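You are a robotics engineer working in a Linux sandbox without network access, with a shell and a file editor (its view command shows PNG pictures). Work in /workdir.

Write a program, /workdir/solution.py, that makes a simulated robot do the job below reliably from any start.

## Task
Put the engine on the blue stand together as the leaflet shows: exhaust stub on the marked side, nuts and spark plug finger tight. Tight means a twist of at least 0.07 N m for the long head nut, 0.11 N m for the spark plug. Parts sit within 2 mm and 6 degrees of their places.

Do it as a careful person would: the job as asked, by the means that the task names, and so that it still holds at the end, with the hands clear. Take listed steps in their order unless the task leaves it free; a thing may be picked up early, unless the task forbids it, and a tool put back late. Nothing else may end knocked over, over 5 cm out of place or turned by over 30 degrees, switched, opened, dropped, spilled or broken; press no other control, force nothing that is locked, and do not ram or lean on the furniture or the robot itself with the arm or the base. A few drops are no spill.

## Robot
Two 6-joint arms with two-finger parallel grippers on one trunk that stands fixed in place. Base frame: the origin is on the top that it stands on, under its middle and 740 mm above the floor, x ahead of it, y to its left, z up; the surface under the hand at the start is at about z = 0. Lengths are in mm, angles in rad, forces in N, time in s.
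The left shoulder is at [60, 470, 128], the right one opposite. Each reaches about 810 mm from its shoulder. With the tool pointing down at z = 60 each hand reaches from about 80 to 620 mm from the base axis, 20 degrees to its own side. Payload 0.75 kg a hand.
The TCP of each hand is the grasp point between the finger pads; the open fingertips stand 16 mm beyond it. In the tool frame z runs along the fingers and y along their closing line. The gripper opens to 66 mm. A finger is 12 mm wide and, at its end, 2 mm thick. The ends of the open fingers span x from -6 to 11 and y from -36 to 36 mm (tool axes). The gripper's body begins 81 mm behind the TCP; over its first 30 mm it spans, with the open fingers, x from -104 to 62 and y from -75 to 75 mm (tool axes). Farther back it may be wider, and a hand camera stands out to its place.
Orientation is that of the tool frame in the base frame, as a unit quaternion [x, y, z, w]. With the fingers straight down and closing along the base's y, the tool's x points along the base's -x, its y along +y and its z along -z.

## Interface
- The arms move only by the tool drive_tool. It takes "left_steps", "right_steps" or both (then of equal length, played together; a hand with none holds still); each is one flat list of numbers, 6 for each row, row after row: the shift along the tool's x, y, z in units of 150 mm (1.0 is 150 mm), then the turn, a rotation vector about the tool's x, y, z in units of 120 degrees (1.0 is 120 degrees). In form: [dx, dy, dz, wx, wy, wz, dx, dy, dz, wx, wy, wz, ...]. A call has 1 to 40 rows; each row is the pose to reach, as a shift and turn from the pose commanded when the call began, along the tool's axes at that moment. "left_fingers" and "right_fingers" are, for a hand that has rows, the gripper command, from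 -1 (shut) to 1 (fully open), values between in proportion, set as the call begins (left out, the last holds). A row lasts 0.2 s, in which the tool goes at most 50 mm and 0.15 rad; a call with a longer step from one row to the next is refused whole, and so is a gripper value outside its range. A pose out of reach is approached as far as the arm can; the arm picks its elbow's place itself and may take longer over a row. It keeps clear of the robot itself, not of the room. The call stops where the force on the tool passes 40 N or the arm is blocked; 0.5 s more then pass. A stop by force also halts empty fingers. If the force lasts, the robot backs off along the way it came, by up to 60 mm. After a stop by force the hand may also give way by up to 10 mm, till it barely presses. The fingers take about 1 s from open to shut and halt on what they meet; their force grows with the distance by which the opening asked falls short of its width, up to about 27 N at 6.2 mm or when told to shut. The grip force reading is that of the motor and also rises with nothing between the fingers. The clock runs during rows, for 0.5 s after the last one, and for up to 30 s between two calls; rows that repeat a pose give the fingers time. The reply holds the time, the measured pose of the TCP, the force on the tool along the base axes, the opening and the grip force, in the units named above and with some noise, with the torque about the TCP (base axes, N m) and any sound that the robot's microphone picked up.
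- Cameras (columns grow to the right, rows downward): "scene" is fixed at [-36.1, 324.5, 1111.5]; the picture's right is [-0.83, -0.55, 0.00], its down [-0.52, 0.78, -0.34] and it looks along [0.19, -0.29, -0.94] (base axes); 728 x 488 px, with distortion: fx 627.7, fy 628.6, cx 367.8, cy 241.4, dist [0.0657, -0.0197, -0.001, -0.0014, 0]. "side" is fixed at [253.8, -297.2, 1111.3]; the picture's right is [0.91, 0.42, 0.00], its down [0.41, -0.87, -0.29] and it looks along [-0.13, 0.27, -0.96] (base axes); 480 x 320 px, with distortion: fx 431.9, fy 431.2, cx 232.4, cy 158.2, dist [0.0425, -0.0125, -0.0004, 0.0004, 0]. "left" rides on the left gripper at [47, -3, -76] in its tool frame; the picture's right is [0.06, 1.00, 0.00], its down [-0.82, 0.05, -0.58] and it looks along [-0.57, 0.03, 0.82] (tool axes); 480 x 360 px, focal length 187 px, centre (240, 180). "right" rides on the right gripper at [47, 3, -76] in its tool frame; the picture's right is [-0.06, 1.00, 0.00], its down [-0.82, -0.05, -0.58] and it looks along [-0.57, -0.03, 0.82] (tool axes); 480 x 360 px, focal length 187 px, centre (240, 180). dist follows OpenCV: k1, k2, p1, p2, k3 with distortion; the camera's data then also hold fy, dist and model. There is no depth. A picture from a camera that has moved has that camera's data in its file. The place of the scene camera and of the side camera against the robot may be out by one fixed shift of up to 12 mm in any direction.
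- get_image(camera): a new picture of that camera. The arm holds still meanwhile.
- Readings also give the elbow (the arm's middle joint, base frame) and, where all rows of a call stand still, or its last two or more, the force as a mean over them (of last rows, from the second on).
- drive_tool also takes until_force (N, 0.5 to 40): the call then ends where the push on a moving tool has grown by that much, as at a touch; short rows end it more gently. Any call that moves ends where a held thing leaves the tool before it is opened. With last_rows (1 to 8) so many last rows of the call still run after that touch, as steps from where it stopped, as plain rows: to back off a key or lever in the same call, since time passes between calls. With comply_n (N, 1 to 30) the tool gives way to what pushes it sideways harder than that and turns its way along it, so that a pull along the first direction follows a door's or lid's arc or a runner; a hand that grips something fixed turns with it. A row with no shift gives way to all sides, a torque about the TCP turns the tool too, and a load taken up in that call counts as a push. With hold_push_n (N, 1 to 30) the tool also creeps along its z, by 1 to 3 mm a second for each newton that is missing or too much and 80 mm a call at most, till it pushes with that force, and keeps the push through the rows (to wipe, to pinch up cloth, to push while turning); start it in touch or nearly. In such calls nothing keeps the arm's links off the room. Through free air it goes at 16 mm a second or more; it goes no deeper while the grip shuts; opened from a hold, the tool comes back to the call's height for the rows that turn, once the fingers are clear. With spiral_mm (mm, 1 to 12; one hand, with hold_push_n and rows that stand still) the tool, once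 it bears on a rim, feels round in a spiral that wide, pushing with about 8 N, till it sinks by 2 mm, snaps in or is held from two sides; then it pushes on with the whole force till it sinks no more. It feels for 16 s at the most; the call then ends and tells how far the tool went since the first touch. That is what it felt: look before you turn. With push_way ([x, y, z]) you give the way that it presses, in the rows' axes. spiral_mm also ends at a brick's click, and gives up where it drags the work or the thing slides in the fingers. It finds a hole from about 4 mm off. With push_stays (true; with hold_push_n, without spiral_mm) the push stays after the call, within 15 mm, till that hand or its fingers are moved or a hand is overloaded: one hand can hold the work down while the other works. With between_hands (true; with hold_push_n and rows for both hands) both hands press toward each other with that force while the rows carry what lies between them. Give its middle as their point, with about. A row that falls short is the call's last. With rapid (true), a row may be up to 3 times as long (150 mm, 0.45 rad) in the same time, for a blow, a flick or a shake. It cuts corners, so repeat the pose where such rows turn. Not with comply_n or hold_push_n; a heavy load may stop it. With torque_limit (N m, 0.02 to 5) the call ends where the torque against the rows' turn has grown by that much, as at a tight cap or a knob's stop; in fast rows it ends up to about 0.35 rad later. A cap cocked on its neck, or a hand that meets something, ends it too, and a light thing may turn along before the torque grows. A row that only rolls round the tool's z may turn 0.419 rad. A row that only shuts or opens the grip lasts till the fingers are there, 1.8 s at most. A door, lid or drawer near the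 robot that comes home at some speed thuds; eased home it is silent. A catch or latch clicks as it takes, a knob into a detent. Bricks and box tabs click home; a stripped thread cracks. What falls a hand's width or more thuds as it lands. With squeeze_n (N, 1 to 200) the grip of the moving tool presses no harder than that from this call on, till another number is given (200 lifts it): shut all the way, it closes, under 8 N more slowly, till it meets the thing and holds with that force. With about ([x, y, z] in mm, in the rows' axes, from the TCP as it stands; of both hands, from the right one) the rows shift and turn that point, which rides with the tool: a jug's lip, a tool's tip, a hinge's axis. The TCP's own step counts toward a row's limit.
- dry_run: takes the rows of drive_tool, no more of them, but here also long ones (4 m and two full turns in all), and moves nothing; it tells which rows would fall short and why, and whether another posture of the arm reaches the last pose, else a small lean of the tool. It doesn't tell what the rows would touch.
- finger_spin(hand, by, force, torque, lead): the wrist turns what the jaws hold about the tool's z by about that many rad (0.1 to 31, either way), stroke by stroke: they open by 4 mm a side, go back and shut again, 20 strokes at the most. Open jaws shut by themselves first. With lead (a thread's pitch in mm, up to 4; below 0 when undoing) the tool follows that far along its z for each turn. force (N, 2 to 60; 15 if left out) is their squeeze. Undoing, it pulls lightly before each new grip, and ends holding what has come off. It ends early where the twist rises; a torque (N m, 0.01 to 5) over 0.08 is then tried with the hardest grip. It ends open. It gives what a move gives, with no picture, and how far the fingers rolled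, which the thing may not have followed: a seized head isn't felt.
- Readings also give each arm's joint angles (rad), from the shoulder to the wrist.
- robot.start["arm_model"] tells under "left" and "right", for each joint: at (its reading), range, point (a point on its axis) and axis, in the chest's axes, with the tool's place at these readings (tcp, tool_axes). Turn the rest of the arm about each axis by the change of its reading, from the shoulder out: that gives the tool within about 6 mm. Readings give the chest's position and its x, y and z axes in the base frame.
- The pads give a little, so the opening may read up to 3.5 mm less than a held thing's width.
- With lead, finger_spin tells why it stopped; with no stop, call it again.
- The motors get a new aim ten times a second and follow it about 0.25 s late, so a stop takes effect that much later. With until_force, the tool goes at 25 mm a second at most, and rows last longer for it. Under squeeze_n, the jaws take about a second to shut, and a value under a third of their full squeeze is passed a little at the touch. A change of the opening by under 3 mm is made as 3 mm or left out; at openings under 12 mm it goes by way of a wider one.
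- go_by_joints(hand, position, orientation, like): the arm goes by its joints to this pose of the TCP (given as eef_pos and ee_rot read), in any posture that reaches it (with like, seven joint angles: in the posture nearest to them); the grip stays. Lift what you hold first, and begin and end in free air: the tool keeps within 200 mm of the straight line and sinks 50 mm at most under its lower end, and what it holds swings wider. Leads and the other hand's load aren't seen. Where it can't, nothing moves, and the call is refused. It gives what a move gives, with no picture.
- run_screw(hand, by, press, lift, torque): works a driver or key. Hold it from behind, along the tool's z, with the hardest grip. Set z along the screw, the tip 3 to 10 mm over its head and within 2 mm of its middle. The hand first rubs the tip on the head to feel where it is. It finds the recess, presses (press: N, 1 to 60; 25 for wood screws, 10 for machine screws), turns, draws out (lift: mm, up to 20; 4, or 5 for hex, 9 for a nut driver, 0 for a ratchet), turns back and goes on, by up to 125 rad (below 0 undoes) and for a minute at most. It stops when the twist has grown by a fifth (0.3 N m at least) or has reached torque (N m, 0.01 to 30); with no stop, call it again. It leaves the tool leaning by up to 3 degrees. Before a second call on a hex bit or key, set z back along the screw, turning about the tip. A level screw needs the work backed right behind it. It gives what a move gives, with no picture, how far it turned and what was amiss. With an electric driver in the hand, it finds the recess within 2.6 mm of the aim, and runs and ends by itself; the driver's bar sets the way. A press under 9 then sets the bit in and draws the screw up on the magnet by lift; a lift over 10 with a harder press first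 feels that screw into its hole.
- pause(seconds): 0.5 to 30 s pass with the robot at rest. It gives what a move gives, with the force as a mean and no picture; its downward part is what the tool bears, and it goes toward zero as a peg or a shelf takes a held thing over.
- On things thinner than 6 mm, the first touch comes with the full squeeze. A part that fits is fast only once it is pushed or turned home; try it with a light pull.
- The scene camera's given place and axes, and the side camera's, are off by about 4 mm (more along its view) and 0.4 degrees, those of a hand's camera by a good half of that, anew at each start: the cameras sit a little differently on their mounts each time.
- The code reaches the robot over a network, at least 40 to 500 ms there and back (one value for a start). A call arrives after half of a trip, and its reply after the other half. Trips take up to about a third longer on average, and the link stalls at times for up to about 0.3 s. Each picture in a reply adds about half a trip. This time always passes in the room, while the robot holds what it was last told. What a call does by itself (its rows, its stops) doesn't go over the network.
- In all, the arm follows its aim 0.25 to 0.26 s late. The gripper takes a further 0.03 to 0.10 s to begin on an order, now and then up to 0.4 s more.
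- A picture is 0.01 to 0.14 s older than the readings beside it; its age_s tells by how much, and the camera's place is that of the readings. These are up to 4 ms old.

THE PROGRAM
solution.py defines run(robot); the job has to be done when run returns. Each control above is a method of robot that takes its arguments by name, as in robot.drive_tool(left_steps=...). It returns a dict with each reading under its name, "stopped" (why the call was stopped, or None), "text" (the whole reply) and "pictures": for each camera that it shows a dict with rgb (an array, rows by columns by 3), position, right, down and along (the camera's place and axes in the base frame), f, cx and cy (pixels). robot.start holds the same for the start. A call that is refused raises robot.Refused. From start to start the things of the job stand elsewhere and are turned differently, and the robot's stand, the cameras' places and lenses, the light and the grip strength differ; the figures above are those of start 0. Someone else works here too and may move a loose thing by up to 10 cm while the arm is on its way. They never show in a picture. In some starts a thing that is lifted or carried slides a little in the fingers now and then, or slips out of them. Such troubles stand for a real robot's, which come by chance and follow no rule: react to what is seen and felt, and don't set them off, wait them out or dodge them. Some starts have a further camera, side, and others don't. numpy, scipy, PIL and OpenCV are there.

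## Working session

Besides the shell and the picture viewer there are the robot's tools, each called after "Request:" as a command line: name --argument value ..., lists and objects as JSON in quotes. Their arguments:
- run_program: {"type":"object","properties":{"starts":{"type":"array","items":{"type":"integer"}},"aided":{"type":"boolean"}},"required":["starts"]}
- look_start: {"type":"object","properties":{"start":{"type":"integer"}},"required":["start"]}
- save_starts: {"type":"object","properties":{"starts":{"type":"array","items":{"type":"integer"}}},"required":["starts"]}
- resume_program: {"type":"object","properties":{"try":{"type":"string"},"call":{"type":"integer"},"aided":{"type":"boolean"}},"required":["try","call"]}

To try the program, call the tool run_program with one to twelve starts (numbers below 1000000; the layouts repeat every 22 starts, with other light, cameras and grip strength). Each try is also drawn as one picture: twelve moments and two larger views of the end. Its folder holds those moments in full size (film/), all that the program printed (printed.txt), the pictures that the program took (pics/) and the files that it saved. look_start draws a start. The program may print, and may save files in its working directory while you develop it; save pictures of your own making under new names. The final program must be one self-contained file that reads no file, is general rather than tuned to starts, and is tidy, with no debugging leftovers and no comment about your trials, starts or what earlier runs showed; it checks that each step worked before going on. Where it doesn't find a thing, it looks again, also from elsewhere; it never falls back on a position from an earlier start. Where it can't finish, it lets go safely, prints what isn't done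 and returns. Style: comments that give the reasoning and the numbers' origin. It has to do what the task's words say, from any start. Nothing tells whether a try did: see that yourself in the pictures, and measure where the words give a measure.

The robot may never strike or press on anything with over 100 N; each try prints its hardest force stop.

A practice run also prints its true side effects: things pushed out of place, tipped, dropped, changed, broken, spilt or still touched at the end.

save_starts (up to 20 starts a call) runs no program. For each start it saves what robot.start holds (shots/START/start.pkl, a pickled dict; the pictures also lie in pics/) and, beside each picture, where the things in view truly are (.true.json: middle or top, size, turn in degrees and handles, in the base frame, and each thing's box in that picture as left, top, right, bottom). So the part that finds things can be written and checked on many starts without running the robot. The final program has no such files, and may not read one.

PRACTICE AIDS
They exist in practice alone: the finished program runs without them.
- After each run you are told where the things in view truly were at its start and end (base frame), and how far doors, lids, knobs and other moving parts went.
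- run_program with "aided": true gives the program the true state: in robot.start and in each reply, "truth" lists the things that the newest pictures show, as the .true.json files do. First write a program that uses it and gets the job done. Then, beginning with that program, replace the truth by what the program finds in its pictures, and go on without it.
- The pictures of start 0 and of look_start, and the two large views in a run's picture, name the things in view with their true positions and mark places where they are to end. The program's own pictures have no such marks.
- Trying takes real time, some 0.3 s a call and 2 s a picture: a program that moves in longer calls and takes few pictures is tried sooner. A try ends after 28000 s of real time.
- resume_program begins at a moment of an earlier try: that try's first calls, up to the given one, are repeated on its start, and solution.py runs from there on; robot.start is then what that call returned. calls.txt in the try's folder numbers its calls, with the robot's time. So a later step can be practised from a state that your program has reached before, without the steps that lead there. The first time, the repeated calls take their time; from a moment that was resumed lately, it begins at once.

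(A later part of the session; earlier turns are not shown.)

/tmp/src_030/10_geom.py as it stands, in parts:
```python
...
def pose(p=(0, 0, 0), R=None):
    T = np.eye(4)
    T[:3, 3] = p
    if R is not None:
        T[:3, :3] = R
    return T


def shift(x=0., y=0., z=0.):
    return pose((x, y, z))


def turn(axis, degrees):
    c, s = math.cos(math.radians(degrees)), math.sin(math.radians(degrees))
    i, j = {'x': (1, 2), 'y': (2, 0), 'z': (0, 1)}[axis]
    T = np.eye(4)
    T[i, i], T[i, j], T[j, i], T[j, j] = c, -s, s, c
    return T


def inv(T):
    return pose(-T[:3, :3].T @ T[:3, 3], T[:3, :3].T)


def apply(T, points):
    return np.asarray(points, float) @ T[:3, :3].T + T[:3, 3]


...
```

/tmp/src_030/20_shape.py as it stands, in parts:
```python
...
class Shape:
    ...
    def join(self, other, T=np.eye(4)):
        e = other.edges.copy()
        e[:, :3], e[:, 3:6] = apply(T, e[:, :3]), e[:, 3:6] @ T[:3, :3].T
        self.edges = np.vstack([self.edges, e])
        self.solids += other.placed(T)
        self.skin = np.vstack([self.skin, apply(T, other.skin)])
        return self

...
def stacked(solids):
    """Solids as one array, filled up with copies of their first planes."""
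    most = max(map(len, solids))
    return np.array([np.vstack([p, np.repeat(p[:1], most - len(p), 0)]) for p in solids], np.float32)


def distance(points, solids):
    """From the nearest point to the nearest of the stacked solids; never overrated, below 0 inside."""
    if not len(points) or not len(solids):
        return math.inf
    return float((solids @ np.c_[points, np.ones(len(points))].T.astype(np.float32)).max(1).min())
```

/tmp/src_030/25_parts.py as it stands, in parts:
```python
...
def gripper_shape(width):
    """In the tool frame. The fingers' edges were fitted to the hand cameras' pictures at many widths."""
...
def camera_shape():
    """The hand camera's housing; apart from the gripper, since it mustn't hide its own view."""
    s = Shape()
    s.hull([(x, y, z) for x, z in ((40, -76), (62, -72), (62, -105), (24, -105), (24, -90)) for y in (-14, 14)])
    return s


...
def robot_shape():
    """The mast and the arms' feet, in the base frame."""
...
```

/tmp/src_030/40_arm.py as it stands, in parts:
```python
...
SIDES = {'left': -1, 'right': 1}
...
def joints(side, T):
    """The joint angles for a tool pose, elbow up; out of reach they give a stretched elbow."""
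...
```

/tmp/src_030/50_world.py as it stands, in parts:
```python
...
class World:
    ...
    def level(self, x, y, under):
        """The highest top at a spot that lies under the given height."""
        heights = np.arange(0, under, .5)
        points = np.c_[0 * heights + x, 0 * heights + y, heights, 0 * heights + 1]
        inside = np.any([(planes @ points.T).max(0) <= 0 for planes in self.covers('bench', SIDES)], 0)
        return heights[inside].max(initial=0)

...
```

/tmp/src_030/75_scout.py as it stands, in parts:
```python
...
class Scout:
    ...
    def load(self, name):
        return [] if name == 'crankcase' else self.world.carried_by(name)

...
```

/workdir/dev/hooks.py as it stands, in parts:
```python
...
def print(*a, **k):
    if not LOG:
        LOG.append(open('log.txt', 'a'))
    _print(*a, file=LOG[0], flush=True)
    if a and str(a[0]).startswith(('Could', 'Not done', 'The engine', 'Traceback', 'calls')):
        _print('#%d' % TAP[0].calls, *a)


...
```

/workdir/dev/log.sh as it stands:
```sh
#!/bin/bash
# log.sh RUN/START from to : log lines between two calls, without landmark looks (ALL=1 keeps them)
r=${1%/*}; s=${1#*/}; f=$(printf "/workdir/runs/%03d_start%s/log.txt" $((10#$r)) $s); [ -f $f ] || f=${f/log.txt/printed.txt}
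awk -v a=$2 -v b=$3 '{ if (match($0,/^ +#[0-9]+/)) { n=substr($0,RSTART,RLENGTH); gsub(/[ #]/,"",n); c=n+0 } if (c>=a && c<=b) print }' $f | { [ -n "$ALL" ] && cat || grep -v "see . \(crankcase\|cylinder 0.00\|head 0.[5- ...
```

```bash
cd /workdir; dev/log.sh 30/122 146 175 | grep -v "see . \(crank\)" | head -50; ALL=1 dev/log.sh 30/122 0 170 | grep "leaflet" | cut -c1-100; echo; for f in runs/030_*/log.txt runs/027_*/printed.txt; do echo $(grep "spot leaflet" $f | head -3 | awk '{printf "%s %s %s%s%s%s | ", $3,$5,$6,$7,$8,$9}'); done
```

```text
 #146 t297 l n5 by [0.44 -0.15 39.91] miss [-2.04 1.85 -5.21] F [0.9 -0.1 -5.9]
 #147 see l cylinder 0.77 moved [-0.03 -0.03 0.02 -0.01 -0.04 -0.12]
 #148 drive_tool: {} stopped in row 12 (left hand): the held thing left the tool | heard: thud
 #148 t302 l n13 by [-58.69 -225.34 204.52] miss [24.49 42.74 3.28] F [0.1 -1.5 1.9]
Could not put on a cylinder: the cylinder is not where it was.
== trouble Lost('the cylinder is not where it was') call 148 File "solution.py", line 2230, in g
 sure = Fitting(plan).run()

 #151 t304 l fingers 20.0 -> 20.0 force 0.0 moved [0. 0.4 -0.3]
== mark find cylinder call 151 t 303.9 real 763 cpu 114 16:39:33
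 #152 t306 l n3 by [-54.86 -34.97 -43.76] miss [-2.14 1.47 -2.74] F [-0.2 -0.2 1.3]
 #153 see l cylinder 0.21 moved [0. 0. 0. 0. 0. 0.]
 confirm cylinder crankcase [np.float64(0.20759294858951433)] [196.38 19.8 109.]
 #154 t310 l n7 by [6.1 -5.07 1.95] miss [2.4 -0.73 -0.95] F [-1.4 2.2 -1.7]
 #155 see l cylinder 0.19 moved [0. 0. 0. 0. 0. 0.]
 confirm cylinder crankcase [np.float64(0.20759294858951433), np.float64(0.19122775551862148)] [196.37 19.86 108.99]
 #157 t318 l n24 by [91.3 449.4 47.8] miss [1. -2.7 3.1] F [1.6 -0.3 2.9]
 spot cylinder scene camera 0.9 [322. 484. 1.] -148
 #159 see s cylinder 0.89 moved [-0.04 -0.08 0.1 0. 0.06 0.02]
Could not find the cylinder: the leaflet is not where it was.
== trouble Lost('the leaflet is not where it was') call 159 File "solution.py", line 2038, in find
 scout.search(name) if name in STANDING else scout.comb(name, self.lost[name])

== mark find leaflet call 160 t 318.2 real 800 cpu 123 16:40:10
 spot leaflet scene camera 0.81 [532. 221. 0.] -94
 #162 see s cylinder 0.89 moved [-0.01 0.02 0.07 0. 0.04 -0.01]
 #162 see s cylinder 0.87 moved [-0.01 0.01 0. 0. 0. -0.]
== mark fit cylinder 3 call 162 t 318.2 real 850 cpu 147 16:41:01
 #163 t353 l n10 by [-36.73 90.19 -197.76] miss [0.93 -1.09 0.66] F [1.7 1.1 1.]
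 #164 see l cylinder 0.65 moved [0.56 2.76 1.86 0.35 0.06 -0.08]
 #164 see l stub 0.30 moved [0. 0. 0. 0. 0. 0.]
 stub 0 [np.float64(0.2979260886145641), 0.0]
 #165 t356 l n11 by [35.15 12.79 -0.93] miss [0.65 2.11 -0.27] F [-3. -1.5 -0.2]
 #166 see l cylinder 0.63 moved [-0.96 1.1 0.54 0.14 0.07 0.08]
 #166 see l stub 0.29 moved [0. 0. 0. 0. 0. 0.]
 stub 0 [np.float64(0.2979260886145641), 0.0]
 #167 t362 l n19 by [-44.82 -36.76 2.37] miss [-0.78 -0.34 -0.37] F [1. 2.9 1.8]
 #168 see l cylinder 0.67 moved [-0.5 0.28 0.46 0.05 0.09 0.07]
 #168 see l stub 0.33 moved [0. 0. 0. 0. 0. 0.]
 stub 0 [np.float64(0.3290532782989727), 0.0]
 #170 t370 l n25 by [115.54 -126.78 1.19] miss [0.86 -1.32 0.21] F [-2.6 1.5 -0.9]
 #171 see l cylinder 0.70 moved [0.98 -0.32 0.31 0.05 -0.05 -1.41]
 #171 see l stub 0.12 moved [0. 0. 0. 0. 0. 0.]
 stub 1 [np.float64(0.3290532782989727), np.float64(0.11865708335101367)]
 #172 t374 l n11 by [-70.7 -58.44 17.58] miss [0.2 -0.36 0.72] F [1.8 -1.8 0.2]
 #173 see l cylinder 0.60 moved [-0.56 -0.03 0.32 0.04 -0.04 0.43]
 #173 see l stub 0.06 moved [0. 0. 0. 0. 0. 0.]
 stub 1 [np.float64(0.3290532782989727), np.float64(0.11865708335101367)]
 #174 t379 l n18 by [72.95 87.29 -14.58] miss [-0.05 1.51 4.58] F [-2.4 0.3 -1.3]
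 #175 see l cylinder 0.85 moved [-0.2 -0.27 -0.1 -0.05 0.06 1.06]
 spot leaflet left camera 0.74 [496. 233. 0.] -85
 #0 see s leaflet 0.65 moved [16.83 -26.48 -0.24 -0.03 -0.02 -3.43]
 #0 see s leaflet 0.53 moved [0.14 0.13 0.48 0.03 0.01 -0.02]
 #9 see s leaflet 0.67 moved [0.03 0.06 -0.02 -0.01 -0.02 -0.02]
 #9 see s leaflet 0.53 moved [0.03 -0. 0.16 0.01 0.01 -0.]
 #81 see s leaflet 0.66 moved [0.04 0.01 -0.02 -0.01 -0.02 -0.01]
 #81 see s leaflet 0.53 moved [-0. -0.01 0.09 0. 0.01 -0.]
 #159 see s leaflet 0.06 moved [0. 0. 0. 0. 0. 0.]
Could not find the cylinder: the leaflet is not where it was.
== trouble Lost('the leaflet is not where it was') call 159 File "solution.py", line 2038, in find
== mark find leaflet call 160 t 318.2 real 800 cpu 123 16:40:10
 spot leaflet scene camera 0.81 [532. 221. 0.] -94
 #162 see s leaflet 0.85 moved [-0.12 -0.03 -0.01 -0. -0.05 0.02]
 #162 see s leaflet 0.59 moved [0.02 0. 0.16 -0.02 0.01 -0.01]

left 0.72 [521.234.0.]-83 |
left 0.76 [464.267.1.]-105 |
left 0.65 [436.290.-0.]-91 |
left 0.8 [460.274.-0.]-87 |
left 0.76 [436.247.1.]-86 |
left 0.73 [435.266.0.]-91 |
left 0.74 [496.233.0.]-85 | scene 0.81 [532.221.0.]-94 |
left 0.66 [505.160.0.]-87 |
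left 0.82 [490.321.-2.]-82 |
left 0.6 [477.161.0.]-90 | right 0.07 [345.-156.0.] | scene 0.55 [457.130.-0.]-92 |
left 0.74 [408.311.-0.]-82 |
left 0.72 [412.315.1.]-97 |
left 0.78 [471.377.-1.]-76 |
left 0.75 [416.317.-0.]-79 |
left 0.78 [490.321.-2.]-82 |
left 0.63 [477.162.0.]-89 |
left 0.71 [436.229.0.]-78 |
left 0.7 [453.193.0.]-93 |
left 0.71 [410.312.-0.]-98 |
left 0.71 [485.224.0.]-102 |
left 0.71 [469.234.1.]-82 |
left 0.73 [497.233.-0.]-85 |
left 0.74 [408.312.-0.]-81 |
left 0.75 [461.267.1.]-105 |
```

```bash
cd /workdir/dev; cat > b1.py <<'E'
from show import *
# rows refused near the robot's own body: joints and my clearances
import re
for run,c,side in (('030_start111',733,'right'),('030_start122',88,'left'),('030_start122',99,'left')):
    L=pickle.load(open(f'/workdir/runs/{run}/calls.pkl','rb'))
    for k,n,kw,r in L:
        if k==c:
            T=pose(r[side+'_eef_pos'],Rotation.from_quat(r[side+'_ee_rot']).as_matrix()); q=joints(side,T)
            H=camera_shape().join(gripper_shape(r[side+'_grip_width'])); P=apply(T,H.skin)
            R=robot_shape(); ds=[(distance(P,stacked([s])),i) for i,s in enumerate(R.solids)]
            s=SIDES[side]; U=shift(60,-470*s,128)@turn('z',s*q[0])@turn('y',q[1])
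            pu=apply(inv(U),P); d=np.hypot(pu[:,0],pu[:,1])[(pu[:,2]>0)&(pu[:,2]<300)]
            rad=np.hypot(P[:,0]-60,P[:,1]+470*s); i=rad.argmin()
            print(run,c,q.round(1),T[:3,3].round(),'x',T[:3,0].round(2),'z',T[:3,2].round(2),[(round(a),i) for a,i in sorted(ds)[:2]],'upper',d.min().round() if len(d) else None,'nearest to axis',rad[i].round(),H.skin[i],P[i].round())
# all accepted poses: least radial distance etc
import glob
rows=[]
for d in glob.glob('/workdir/runs/030_*')+glob.glob('/workdir/runs/027_*'):
    for k,n,kw,r in pickle.load(open(d+'/calls.pkl','rb')):
        for side in SIDES:
            if side+'_steps' in kw:
                T=pose(r[side+'_eef_pos'],Rotation.from_quat(r[side+'_ee_rot']).as_matrix()); s=SIDES[side]
                if math.hypot(T[0,3]-60,T[1,3]+470*s)<230 and T[2,3]<150:
                    H=camera_shape().join(gripper_shape(r[side+'_grip_width'])); P=apply(T,H.skin); rad=np.hypot(P[:,0]-60,P[:,1]+470*s); i=rad.argmin()
                    rows.append((round(rad[i]),d[-12:],k,'REF' if 'meet' in r['text'] else '',joints(side,T).round().tolist(),H.skin[i].round().tolist(),round(P[i,2])))
seen=set()
for r in sorted(rows):
    if (r[1],r[2]//8,r[3]) not in seen and (len(seen)<14 or r[3]): seen.add((r[1],r[2]//8,r[3])); print(*r)
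E
python3 b1.py
```

```text
030_start111 733 [  43.8   -3.8  152.2   44.4   73.9 -154.3] [  46. -297.   57.] x [ 0.59 -0.11 -0.8 ] z [-0.78  0.18 -0.6 ] [(31, 4), (31, 5)] upper 91.0 nearest to axis 90.0 [-24.  75. -81.] [  79. -383.  123.]
030_start122 88 [  70.   -17.9  156.2   32.1   57.8 -130.4] [ 19. 319.  33.] x [ 0.87  0.02 -0.48] z [-0.48  0.02 -0.87] [(20, 2), (23, 3)] upper 130.0 nearest to axis 79.0 [ -24.  -75. -112.] [ 52. 392. 144.]
030_start122 99 [ 66.7 -17.3 155.7  30.6  58.9  48. ] [ 30. 320.  33.] x [-0.88 -0.03  0.48] z [-0.48  0.02 -0.88] [(20, 2), (22, 3)] upper 129.0 nearest to axis 77.0 [  24.           75.         -101.66666667] [ 56. 393. 136.]
62 030_start122 167  [-32.0, -47.0, 151.0, 19.0, 51.0, -37.0] [32.0, -32.0, -230.0] 316
74 /027_start15 98  [69.0, -23.0, 152.0, 23.0, 64.0, -135.0] [-24.0, -75.0, -81.0] 135
74 030_start125 132  [46.0, -35.0, 147.0, 6.0, 51.0, 161.0] [-105.0, 23.0, -125.0] 190
75 /027_start28 83  [69.0, -33.0, 144.0, 20.0, 79.0, -125.0] [-24.0, -75.0, -81.0] 199
75 /027_start28 89  [68.0, -21.0, 154.0, 23.0, 58.0, -134.0] [-24.0, -75.0, -81.0] 119
75 030_start122 84  [70.0, -33.0, 148.0, 27.0, 78.0, -117.0] [24.0, -75.0, -81.0] 172
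75 030_start125 136  [47.0, -32.0, 150.0, 7.0, 45.0, 161.0] [-105.0, 23.0, -125.0] 170
76 /027_start15 104  [69.0, -25.0, 150.0, 22.0, 69.0, -133.0] [-24.0, -75.0, -81.0] 154
76 030_start122 108  [70.0, -22.0, 155.0, 30.0, 63.0, -127.0] [24.0, -75.0, -81.0] 111
76 030_start125 86  [69.0, -18.0, 154.0, 24.0, 59.0, -138.0] [-24.0, -75.0, -81.0] 115
76 030_start125 88  [69.0, -25.0, 150.0, 22.0, 69.0, -133.0] [-24.0, -75.0, -81.0] 154
77 /027_start34 87  [70.0, -32.0, 147.0, 27.0, 78.0, -117.0] [24.0, -75.0, -81.0] 174
77 030_start122 97  [69.0, -21.0, 155.0, 30.0, 62.0, 52.0] [24.0, 75.0, -112.0] 158
77 030_start122 99 REF [67.0, -17.0, 156.0, 31.0, 59.0, 48.0] [24.0, 75.0, -102.0] 136
79 030_start122 88 REF [70.0, -18.0, 156.0, 32.0, 58.0, -130.0] [-24.0, -75.0, -112.0] 144
87 /027_start45 773 REF [43.0, -4.0, 152.0, 43.0, 74.0, -155.0] [-24.0, 75.0, -81.0] 122
88 /027_start45 807 REF [43.0, -4.0, 152.0, 44.0, 74.0, -155.0] [-24.0, 75.0, -81.0] 122
88 /027_start45 841 REF [43.0, -3.0, 152.0, 43.0, 74.0, -155.0] [-24.0, 75.0, -81.0] 122
88 /027_start45 875 REF [43.0, -4.0, 152.0, 44.0, 74.0, -154.0] [-24.0, 75.0, -81.0] 123
90 030_start111 733 REF [44.0, -4.0, 152.0, 44.0, 74.0, -154.0] [-24.0, 75.0, -81.0] 123
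```

```bash
cd /workdir; ls runs/030_start122/pics | grep scene.png | tr '\n' ' '; ls runs/030_start112/pics | grep scene.png | tr '\n' ' '; python3 - <<'E'
import cv2,glob,numpy as np,os
def g(r,i): return sorted(glob.glob(f'runs/030_start{r}/pics/*_scene.png'),key=lambda f:int(os.path.basename(f).split('_')[0]))[i]
fs=sorted(glob.glob('runs/030_start122/pics/*_scene.png'))
ims=[cv2.imread(f) for f in fs if 100<int(os.path.basename(f)[:3])<165][:2]
cv2.imwrite('v/a.png',np.hstack(ims))
E
```

```text
000_scene.png 011_scene.png 100_scene.png 110_scene.png 122_scene.png 176_scene.png 186_scene.png 188_scene.png 189_scene.png 306_scene.png 502_scene.png 519_scene.png 522_scene.png 525_scene.png 000_scene.png 012_scene.png 102_scene.png 213_scene.png 219_scene.png 234_scene.png 240_scene.png 256_scene.png 262_scene.png 278_scene.png 284_scene.png 300_scene.png 
```

View /workdir/v/a.png

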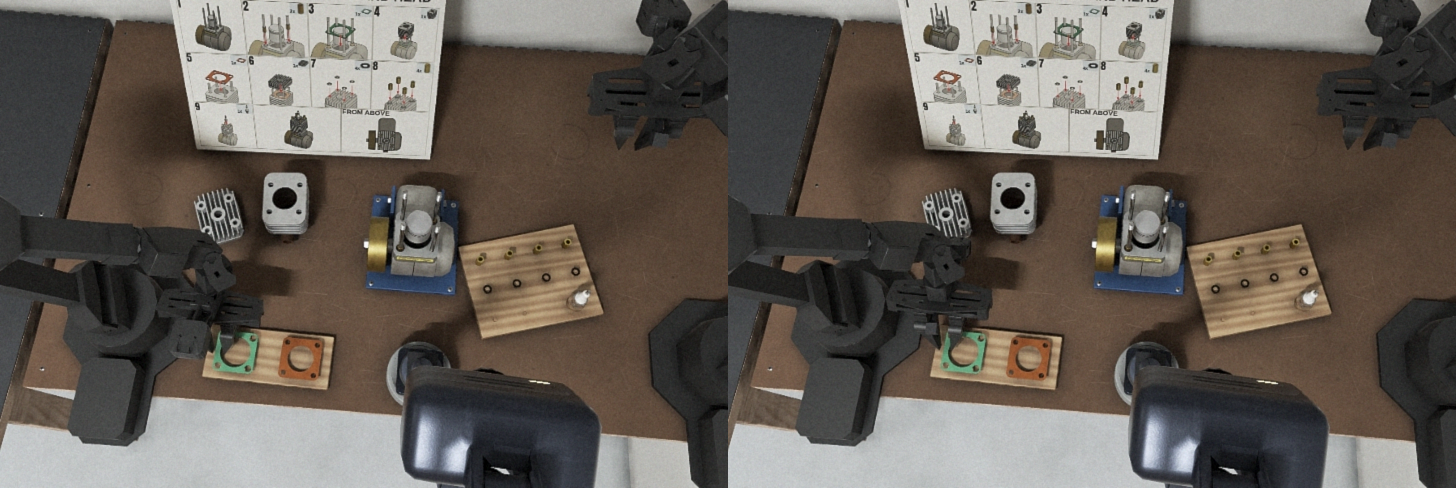

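```bash
cd /workdir; python3 - <<'E'
import cv2,numpy as np
ims=[cv2.imread(f'runs/030_start122/pics/{n}_scene.png') for n in (176,186)]
cv2.imwrite('v/a.png',np.hstack(ims))
E
```

```text
(no output)
```

View /workdir/v/a.png

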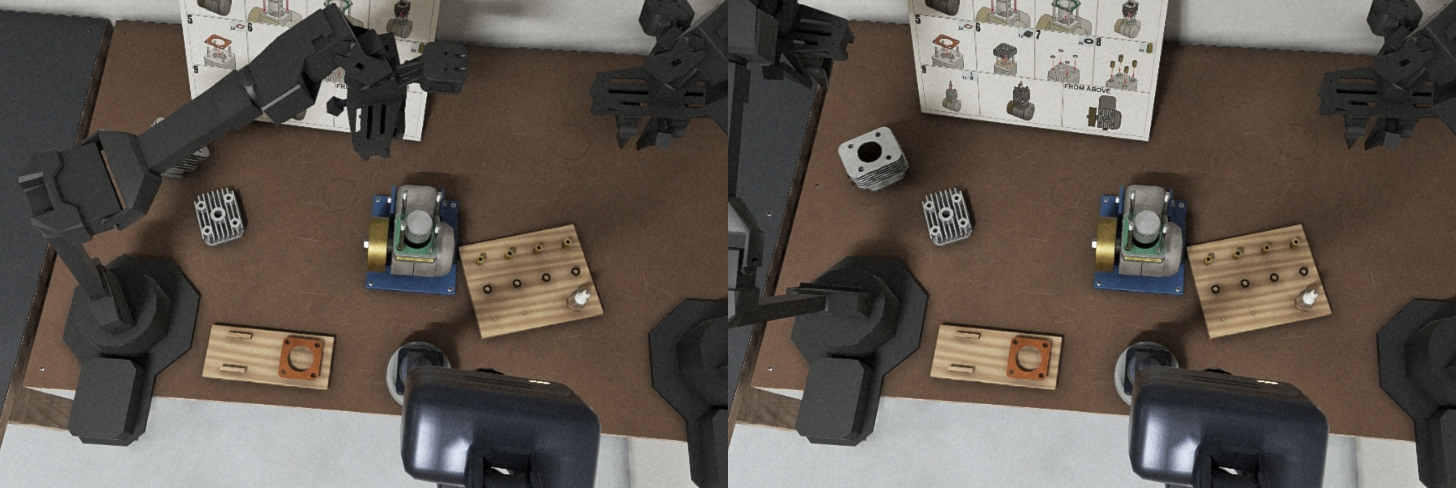

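```bash
cd /workdir
dev/log.sh 30/129 112 182 | grep -v "see . \(cyl\|head\|l\)" | cut -c1-120 | awk 'NR<16 || NR>40' | head -60; grep "== mark\|stance\|^plan" runs/030_start129/log.txt | awk '/stance/{printf "%s | ",$0} /mark screw/{printf "%s %s %s ",$4,$5,$7}'
```

```text
 #112 t202 l fingers 38.0 -> 38.3 force 0.0 moved [0.3 0.9 0.1]
 #114 t211 l n35 by [77.94 16.08 17.47] miss [-0.54 1.02 -2.67] F [0.6 -2.4 1.4]
 #116 t213 l n6 by [0.21 -0.14 -56.92] miss [-1.11 -1.86 -0.18] F [0.4 0.4 1.3]
 #118 t216 l n8 by [0.76 2.12 -19.82] miss [-1.66 -1.12 2.52] F [-2.1 0.4 8.6]
take miss [2.24 1.91 -1.96]
 #120 t218 l n1 by [-0.49 3.87 5.7] miss [-0.51 1.53 -1.6] F [0.6 -2.5 -1.9]
 #121 t219 l n2 by [0.11 -0.36 12.05] miss [-0.21 1.66 -0.25] F [-0.8 -0.3 -1.8]
 #123 t222 l n8 by [2.82 -5.45 -18.41] miss [-0.92 -2.25 2.11] F [-0.9 0. 6.8]
take miss [3.18 1.45 -0.65]
 #125 t223 l n1 by [-0.53 3.88 5.69] miss [-1.67 0.22 -1.49] F [1.5 -2.5 -1.2]
 #126 t224 l n2 by [0.09 -0.37 12.06] miss [1.11 1.67 -2.06] F [1.3 1.2 -2.]
 #128 t227 l n8 by [2.06 -2.89 -16.48] miss [0.84 -1.61 1.68] F [-0.7 -0.7 4.7]
take miss [3.08 0.78 1.13]
 #130 t229 l n1 by [-0.52 3.87 5.72] miss [-2.48 -0.17 -1.72] F [-0.1 -3.8 -1.]
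 #131 t230 l n2 by [0.07 -0.34 12.07] miss [-1.27 1.44 -2.37] F [0.8 -0.2 -1.8]
 #157 t263 l fingers 0.0 -> 27.8 force 33.0 moved [-0.5 -0.1 -0.2]
 #159 t267 l n5 by [0.26 -1.05 40.09] miss [-4.56 0.45 -3.09] F [-0.9 -0.3 -7.8]
 #161 t271 l n2 by [5.92 -4.58 -5.69] miss [-1.02 2.18 -1.71] F [-1. 2.9 -6.]
 #162 t272 l n2 by [0.9 -2.02 -10.23] miss [-0.6 1.72 -0.37] F [0.2 0.8 -2.7]
 #163 t274 l n3 by [0.52 -1.6 -8.08] miss [-0.32 2.1 -1.82] F [-1.7 0.6 -2.7]
over [-0.19 3.07 2.53]
 #165 t276 l n2 by [0.53 -2.44 10.25] miss [0.47 0.74 -2.45] F [-0.2 -0.7 -8.3]
 #166 t277 l n3 by [-0.55 -0.62 -6.] miss [-0.15 1.42 -2.7] F [0. 0.5 -3.8]
over [-0.17 1.69 1.78]
 #168 t282 l n11 by [0.08 -1.3 -7.76] miss [-1.58 -0.8 1.26] F [-0.7 0.2 3.3]
after [-1.64 -0.73 -4.71] [-0.7 0.2 3.3]
 #170 t284 l fingers 38.0 -> 37.8 force 0.1 moved [-0.7 -0.1 0.]
 #172 t286 l n1 by [-0.02 2.72 6.37] miss [0.52 -2.22 2.33] F [-0.9 -0.6 -1.6]
 #173 t288 l n3 by [0.18 -0.3 20.96] miss [0.32 -3.1 3.04] F [-1. 0.4 -1.6]
clear [-0.36 -0.27 0.08] 0.7911585643810124
Could not put on a cylinder: the cylinder is slipping.
== trouble Trouble('the cylinder is slipping') call 174 File "solution.py", line 2010, in fit
 sure = Fitting(plan).run()
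 self.carry()

 #177 t289 l fingers 37.8 -> 37.8 force 0.1 moved [0.8 -0.7 0.9]
 #178 t290 l n2 by [0.08 -0.15 9.96] miss [1.62 -1.35 1.44] F [0. 0.3 -3.2]
== mark fit cylinder 3 call 178 t 290.3 real 695 cpu 87 16:38:58
 #179 t292 l n4 by [-77.91 28.1 0.57] miss [-0.79 -1.5 -0.17] F [1.3 -1.9 1.3]
 #180 see l stub 0.55 moved [0.01 -0.02 -0.09 0.01 0. 0.]
 stub 0 [np.float64(0.553738064811026), 0.0]
plan cylinder right crankcase drop 1.5 merit 2.54 tilt -35
 #181 t298 l n19 by [173.9 258.2 198.] miss [-0.1 -1. 2.8] F [-2.1 -0.9 -1.6]
nut 10 542 stance right 4 -170 170 | nut 11 616 stance right 14 -170 170 | nut 12 753 stance right 16 -170 170 | nut 12 1682 stance right 16 -170 170 | nut 13 1902 stance right 0 -170 170 | plug 14 1999 stance right 8 -170 170 | 
```

```bash
cd /workdir; grep -n "^plan\|== mark fit \(cyl\|head\)" runs/030_start129/log.txt | sed -n 3,16p | cut -c1-90; dev/log.sh 30/129 616 753 | grep "stroke\|tighten\|twist" | tr '\n' ';' | sed 's/stroke//g; s/twist//g; s/width//g; s/False//g' | cut -c1-900; echo; echo; dev/log.sh 30/129 753 1100 | grep "stroke\|tighten\|twist" | tr '\n' ';' | sed 's/stroke//g; s/twist//g; s/width//g; s/False//g'| cut -c1-1200; echo; dev/log.sh 30/129 700 752 | grep -v "see . \(cyl\|head\)" | tail -32 | cut -c1-110
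```

```text
155:plan base gasket left crankcase drop 88.8 merit 1.01 tilt -30
213:== mark fit cylinder 3 call 109 t 196.3 real 559 cpu 70 16:36:42
218:plan cylinder left crankcase drop 1.5 merit 3.20 tilt 35
277:== mark fit cylinder 3 call 146 t 244.7 real 622 cpu 76 16:37:46
282:plan cylinder left crankcase drop 1.5 merit 3.16 tilt -35
325:== mark fit cylinder 3 call 178 t 290.3 real 695 cpu 87 16:38:58
330:plan cylinder right crankcase drop 1.5 merit 2.54 tilt -35
407:== mark fit head gasket 4 call 221 t 359.6 real 824 cpu 107 16:41:07
408:plan head gasket left crankcase drop 12.5 merit 1.95 tilt -45
471:== mark fit head 5 call 250 t 404.7 real 904 cpu 115 16:42:27
472:plan head left crankcase drop 29.3 merit 0.47 tilt 10
593:== mark fit head 5 call 321 t 517.6 real 1084 cpu 139 16:45:27
594:plan head left crankcase drop 0.0 merit 0.56 tilt -15
640:plan washer 2 right crankcase drop 7.3 merit 3.02 tilt -25
  286  -0.10  12.4 ;  46  0.02  10.5 True;  95  0.02  11.9 True; tighten idle 0.049 [-0.06 -0. -0.02 -0.02 0.02 0. 0. 0.04 0.04 0.09 0.05 0.03] 10.5;  0.053 height 4.05;  260  -0.09  12.4 ;  66  0.02  11.6 True;  293  -0.06  12.4 ;  77  0.05  11.9 True;  47  0.01  11.6 True; tighten idle 0.040 [-0.06 -0.09 -0.06 -0.08 -0.03 -0.01 -0.02 -0.02 -0.02 -0.01 -0. 0.01] 10.0;  -0.005 height 2.01;  49  0.01  11.9 True; tighten idle 0.050 [-0.02 0.01 -0.02 0.04 0.04 0.02 0.04 0.02 0.04 0.13 0.08 0.1] 10.3;  0.088 height 1.82;


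  47  -0.04  10.8 True;  61  0.01  10.5 True; tighten idle 0.059 [-0.09 -0.07 -0.09 -0.09 -0.07 -0.1 -0.07 -0.1 -0.06 -0.07 -0.08 -0.07] 10.5;  -0.068 height 5.22;  26  -0.01  10.3 True; tighten idle 0.045 [-0.03 -0.03 -0.09 -0.1 -0.08 -0.08 -0.08 -0.06 -0.05 -0.06 -0.07 -0.05] 11.3;  -0.058 height 5.11;  49  -0.01  10.8 True; tighten idle 0.038 [-0.05 -0.06 -0.04 -0.06 -0.06 -0.05 -0.09 -0.05 -0.06 -0.06 -0.03 -0.07] 10.8;  -0.056 height 4.98;  29  0.02  10.5 True; tighten idle 0.041 [-0.04 -0.04 -0.08 -0.07 -0.08 -0.06 -0.11 -0.09 -0.04 -0.06 -0.05 -0.04] 11.1;  -0.049 height 4.70;  48  -0.04  10.8 True; tighten idle 0.062 [-0.07 -0.08 -0.07 -0.08 -0.09 -0.1 -0.08 -0.09 -0.1 -0.09 -0.08 -0.11] 10.5;  -0.095 height 4.40;  29  -0.03  10.5 True; tighten idle 0.029 [-0.02 -0.03 -0.04 -0.02 -0.04 -0.08 -0.03 -0.04 -0.06 -0.05 -0.05 -0.06] 11.1;  -0.055 height 4.24;  46  0.02  11.1 True; tighten idle 0.053 [-0.11 -0.08 -0.06 -0.08 -0.1 -0.1 -0.03 -0.06 -0.12 -0.04 -0.11 -0.06] 10.5;  -0.084 height 4.11;  41  -0.02  11.1 True; tighten idle 0.030 [-0.05 0. -0.02 -0.07 -0.05 -0.01 -0.07 -0.04 -0.07 -0.03 -0.03 -0.04] 10.5;  -0.042 height 3.82;  25  -0.00  10.5 True; tighten idle 0.046 [-0

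 #700 drive_tool: {'torque_limit': 0.06300000000000001} stopped in row 3 (right hand): the torque grew by the 
 stroke 47 twist 0.01 width 11.6 True
 #701 t1097 r fingers 20.0 -> 20.5 force 0.0 moved [-0. 0. -0.]
 #702 see r nut 7 0.67 moved [0.09 0.05 0.08 0.02 -0.04 2.15]
 #704 see r nut 7 0.85 moved [0. -0.01 0.05 -0.16 0.02 -1.65]
 #710 see r nut 7 0.85 moved [-0.01 -0.06 0.06 0.02 -0.11 -0.18]
 centre [-1.95 1.34 0.27] askew 2.4 height 2.15
 #711 t1106 r fingers 0.0 -> 10.8 force 32.8 moved [0.8 -1.1 -0.2]
 tighten idle 0.040 [-0.06 -0.09 -0.06 -0.08 -0.03 -0.01 -0.02 -0.02 -0.02 -0.01 -0. 0.01] 10.0
 #724 t1119 r fingers 20.0 -> 20.0 force 0.1 moved [0. 0.3 -0.1]
 #725 see r nut 7 0.58 moved [-0.04 -0.07 -0.15 0.06 0.11 -6.89]
 twist -0.005 height 2.01
 centre [1.28 0.35 0.35] askew -1.2 height 2.01
 #726 t1122 r fingers 0.0 -> 10.0 force 32.9 moved [0. -0.3 -0.]
 #727 drive_tool: {'torque_limit': 0.06300000000000001} stopped in row 3 (right hand): the torque grew by the 
 stroke 49 twist 0.01 width 11.9 True
 #728 t1124 r fingers 20.0 -> 19.7 force 0.1 moved [0.1 0.3 -0.1]
 #729 see r nut 7 0.61 moved [0.01 0.09 -0.08 0.08 0.03 -0.2]
 #731 see r nut 7 0.70 moved [-0.02 -0.01 0.06 0.01 0.05 0.59]
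 #737 see r nut 7 0.77 moved [0. -0.01 0. -0.06 -0.06 -0.26]
 centre [-1.92 -0.53 -0.32] askew 0.5 height 1.88
 #738 t1134 r fingers 0.0 -> 10.5 force 33.0 moved [-0. 0.5 0.1]
 tighten idle 0.050 [-0.02 0.01 -0.02 0.04 0.04 0.02 0.04 0.02 0.04 0.13 0.08 0.1] 10.3
 #751 t1147 r fingers 20.0 -> 20.2 force 0.0 moved [-0. 0.2 -0.]
 #752 see r nut 7 0.57 moved [0.01 -0.04 -0.06 0.05 0.08 -9.47]
 twist 0.088 height 1.82
```

```bash
cd /workdir
for f in runs/030_start1{10,11,15,17,19,24,25,30}/log.txt; do echo $(grep "stance\|   twist" $f | sed 's/stance right/|r/; s/stance left/|l/; s/ -\?1[0-9]0 1[0-9]0//; s/twist//; s/height//'); done; grep -h "tighten idle" runs/030_start1{10,11,15,17}/log.txt | sed 's/  */ /g; s/ tighten idle//; s/0\././g' | head -24
```

```text
|l 0 0.125 -0.89 |l 4 0.120 -0.89 |l 0 0.133 -0.78 |r 0 0.112 -0.65 |l 0 0.292 0.48
|l 0 0.121 -1.01 |l 2 0.120 -1.13 |l 0 0.119 -0.92 |l 2 0.145 -0.79 |l 0 0.190 0.17
|l 0 0.130 -1.03 |l 4 0.135 -1.43 |l 0 0.120 -0.95 |l 4 0.120 -1.24 |l 0 0.203 0.13
|l 0 0.128 -0.35 |r 0 0.131 0.02 |l 0 0.157 0.00 |l 4 0.130 -0.42 |l 0 0.568 0.60
|l 0 0.127 -0.95 |l 0 0.120 -0.70 |l 0 0.125 -0.54 |l 4 0.126 -0.67 |l 0 0.451 0.45
|r 0 0.103 -0.15 |r 0 0.125 -0.21 |r 2 0.130 -0.13 |r 0 0.121 -0.11 |r 0 0.206 0.52
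|l 0 0.118 -0.47 |l 6 0.063 -0.21 0.139 -0.02 |l 2 0.132 -0.44 |l 2 0.130 -0.39 |l 0 0.204 0.76
|l 0 0.134 -0.78 |r 2 0.133 -0.60 |l 2 0.124 -0.55 |r 0 0.121 -1.39 |l 0 0.194 0.52
 .035 [.01 .06 .11 .08 .08 .06 .1 .12 .15 .13] 1.4
 .045 [.06 .04 .08 .05 .12 .1 .07 .15 .11 .15] 1.4
 .050 [.01 .09 .06 .14 .11 .09 .1 .13 .12 .18] 1.4
 .053 [.04 .01 .04 .05 .06 .07 .06 .07 .09 .11 .12 .13] 1.4
 .032 [.22 .22 .29 .45] 19.8
 .040 [.11 .09 .1 .12 .12 .15] 1.2
 .038 [.13 .09 .15 .09 .11 .12 .17] 1.2
 .037 [.08 .09 .07 .09 .1 .15 .14] 1.2
 .021 [.13 .12 .16 .17] 1.3
 .032 [.18 .18 .18 .16 .23] 19.6
 .035 [.04 .12 .1 .13 .1 .18] 1.0
 .057 [.04 .02 .06 .03 .05 .12 .05 .1 .07 .12 .12 .23] 1.4
 .045 [.04 .12 .07 .13 .15 .13] 1.0
 .043 [.06 .07 .1 .15 .13 .1 ] 1.0
 .043 [.17 .19 .22 .24] 19.6
 .052 [.07 .07 .1 .08 .13 .17 .14] 1.2
 .039 [.06 .08 .14 .09 .08 .15 .15 .14] 1.2
 .047 [.04 .08 .07 .06 .12 .05 .12 .1 .16 .24] 1.2
 .067 [.08 .08 .06 .09 .13 .15 .15] 1.5
 .052 [.31 .54 .72 .71] 2.4
```

```bash
cd /workdir; ls; wc -l src/*.py
```

```text
dev
pics
runs
shots
solution.py
src
start0
v
   90 src/10_geom.py
  110 src/20_shape.py
  226 src/25_parts.py
  220 src/30_view.py
  178 src/40_arm.py
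  232 src/50_world.py
  123 src/60_hand.py
  165 src/70_grips.py
  203 src/75_scout.py
  227 src/80_fit.py
  177 src/85_screw.py
  145 src/90_job.py
 2096 total
```

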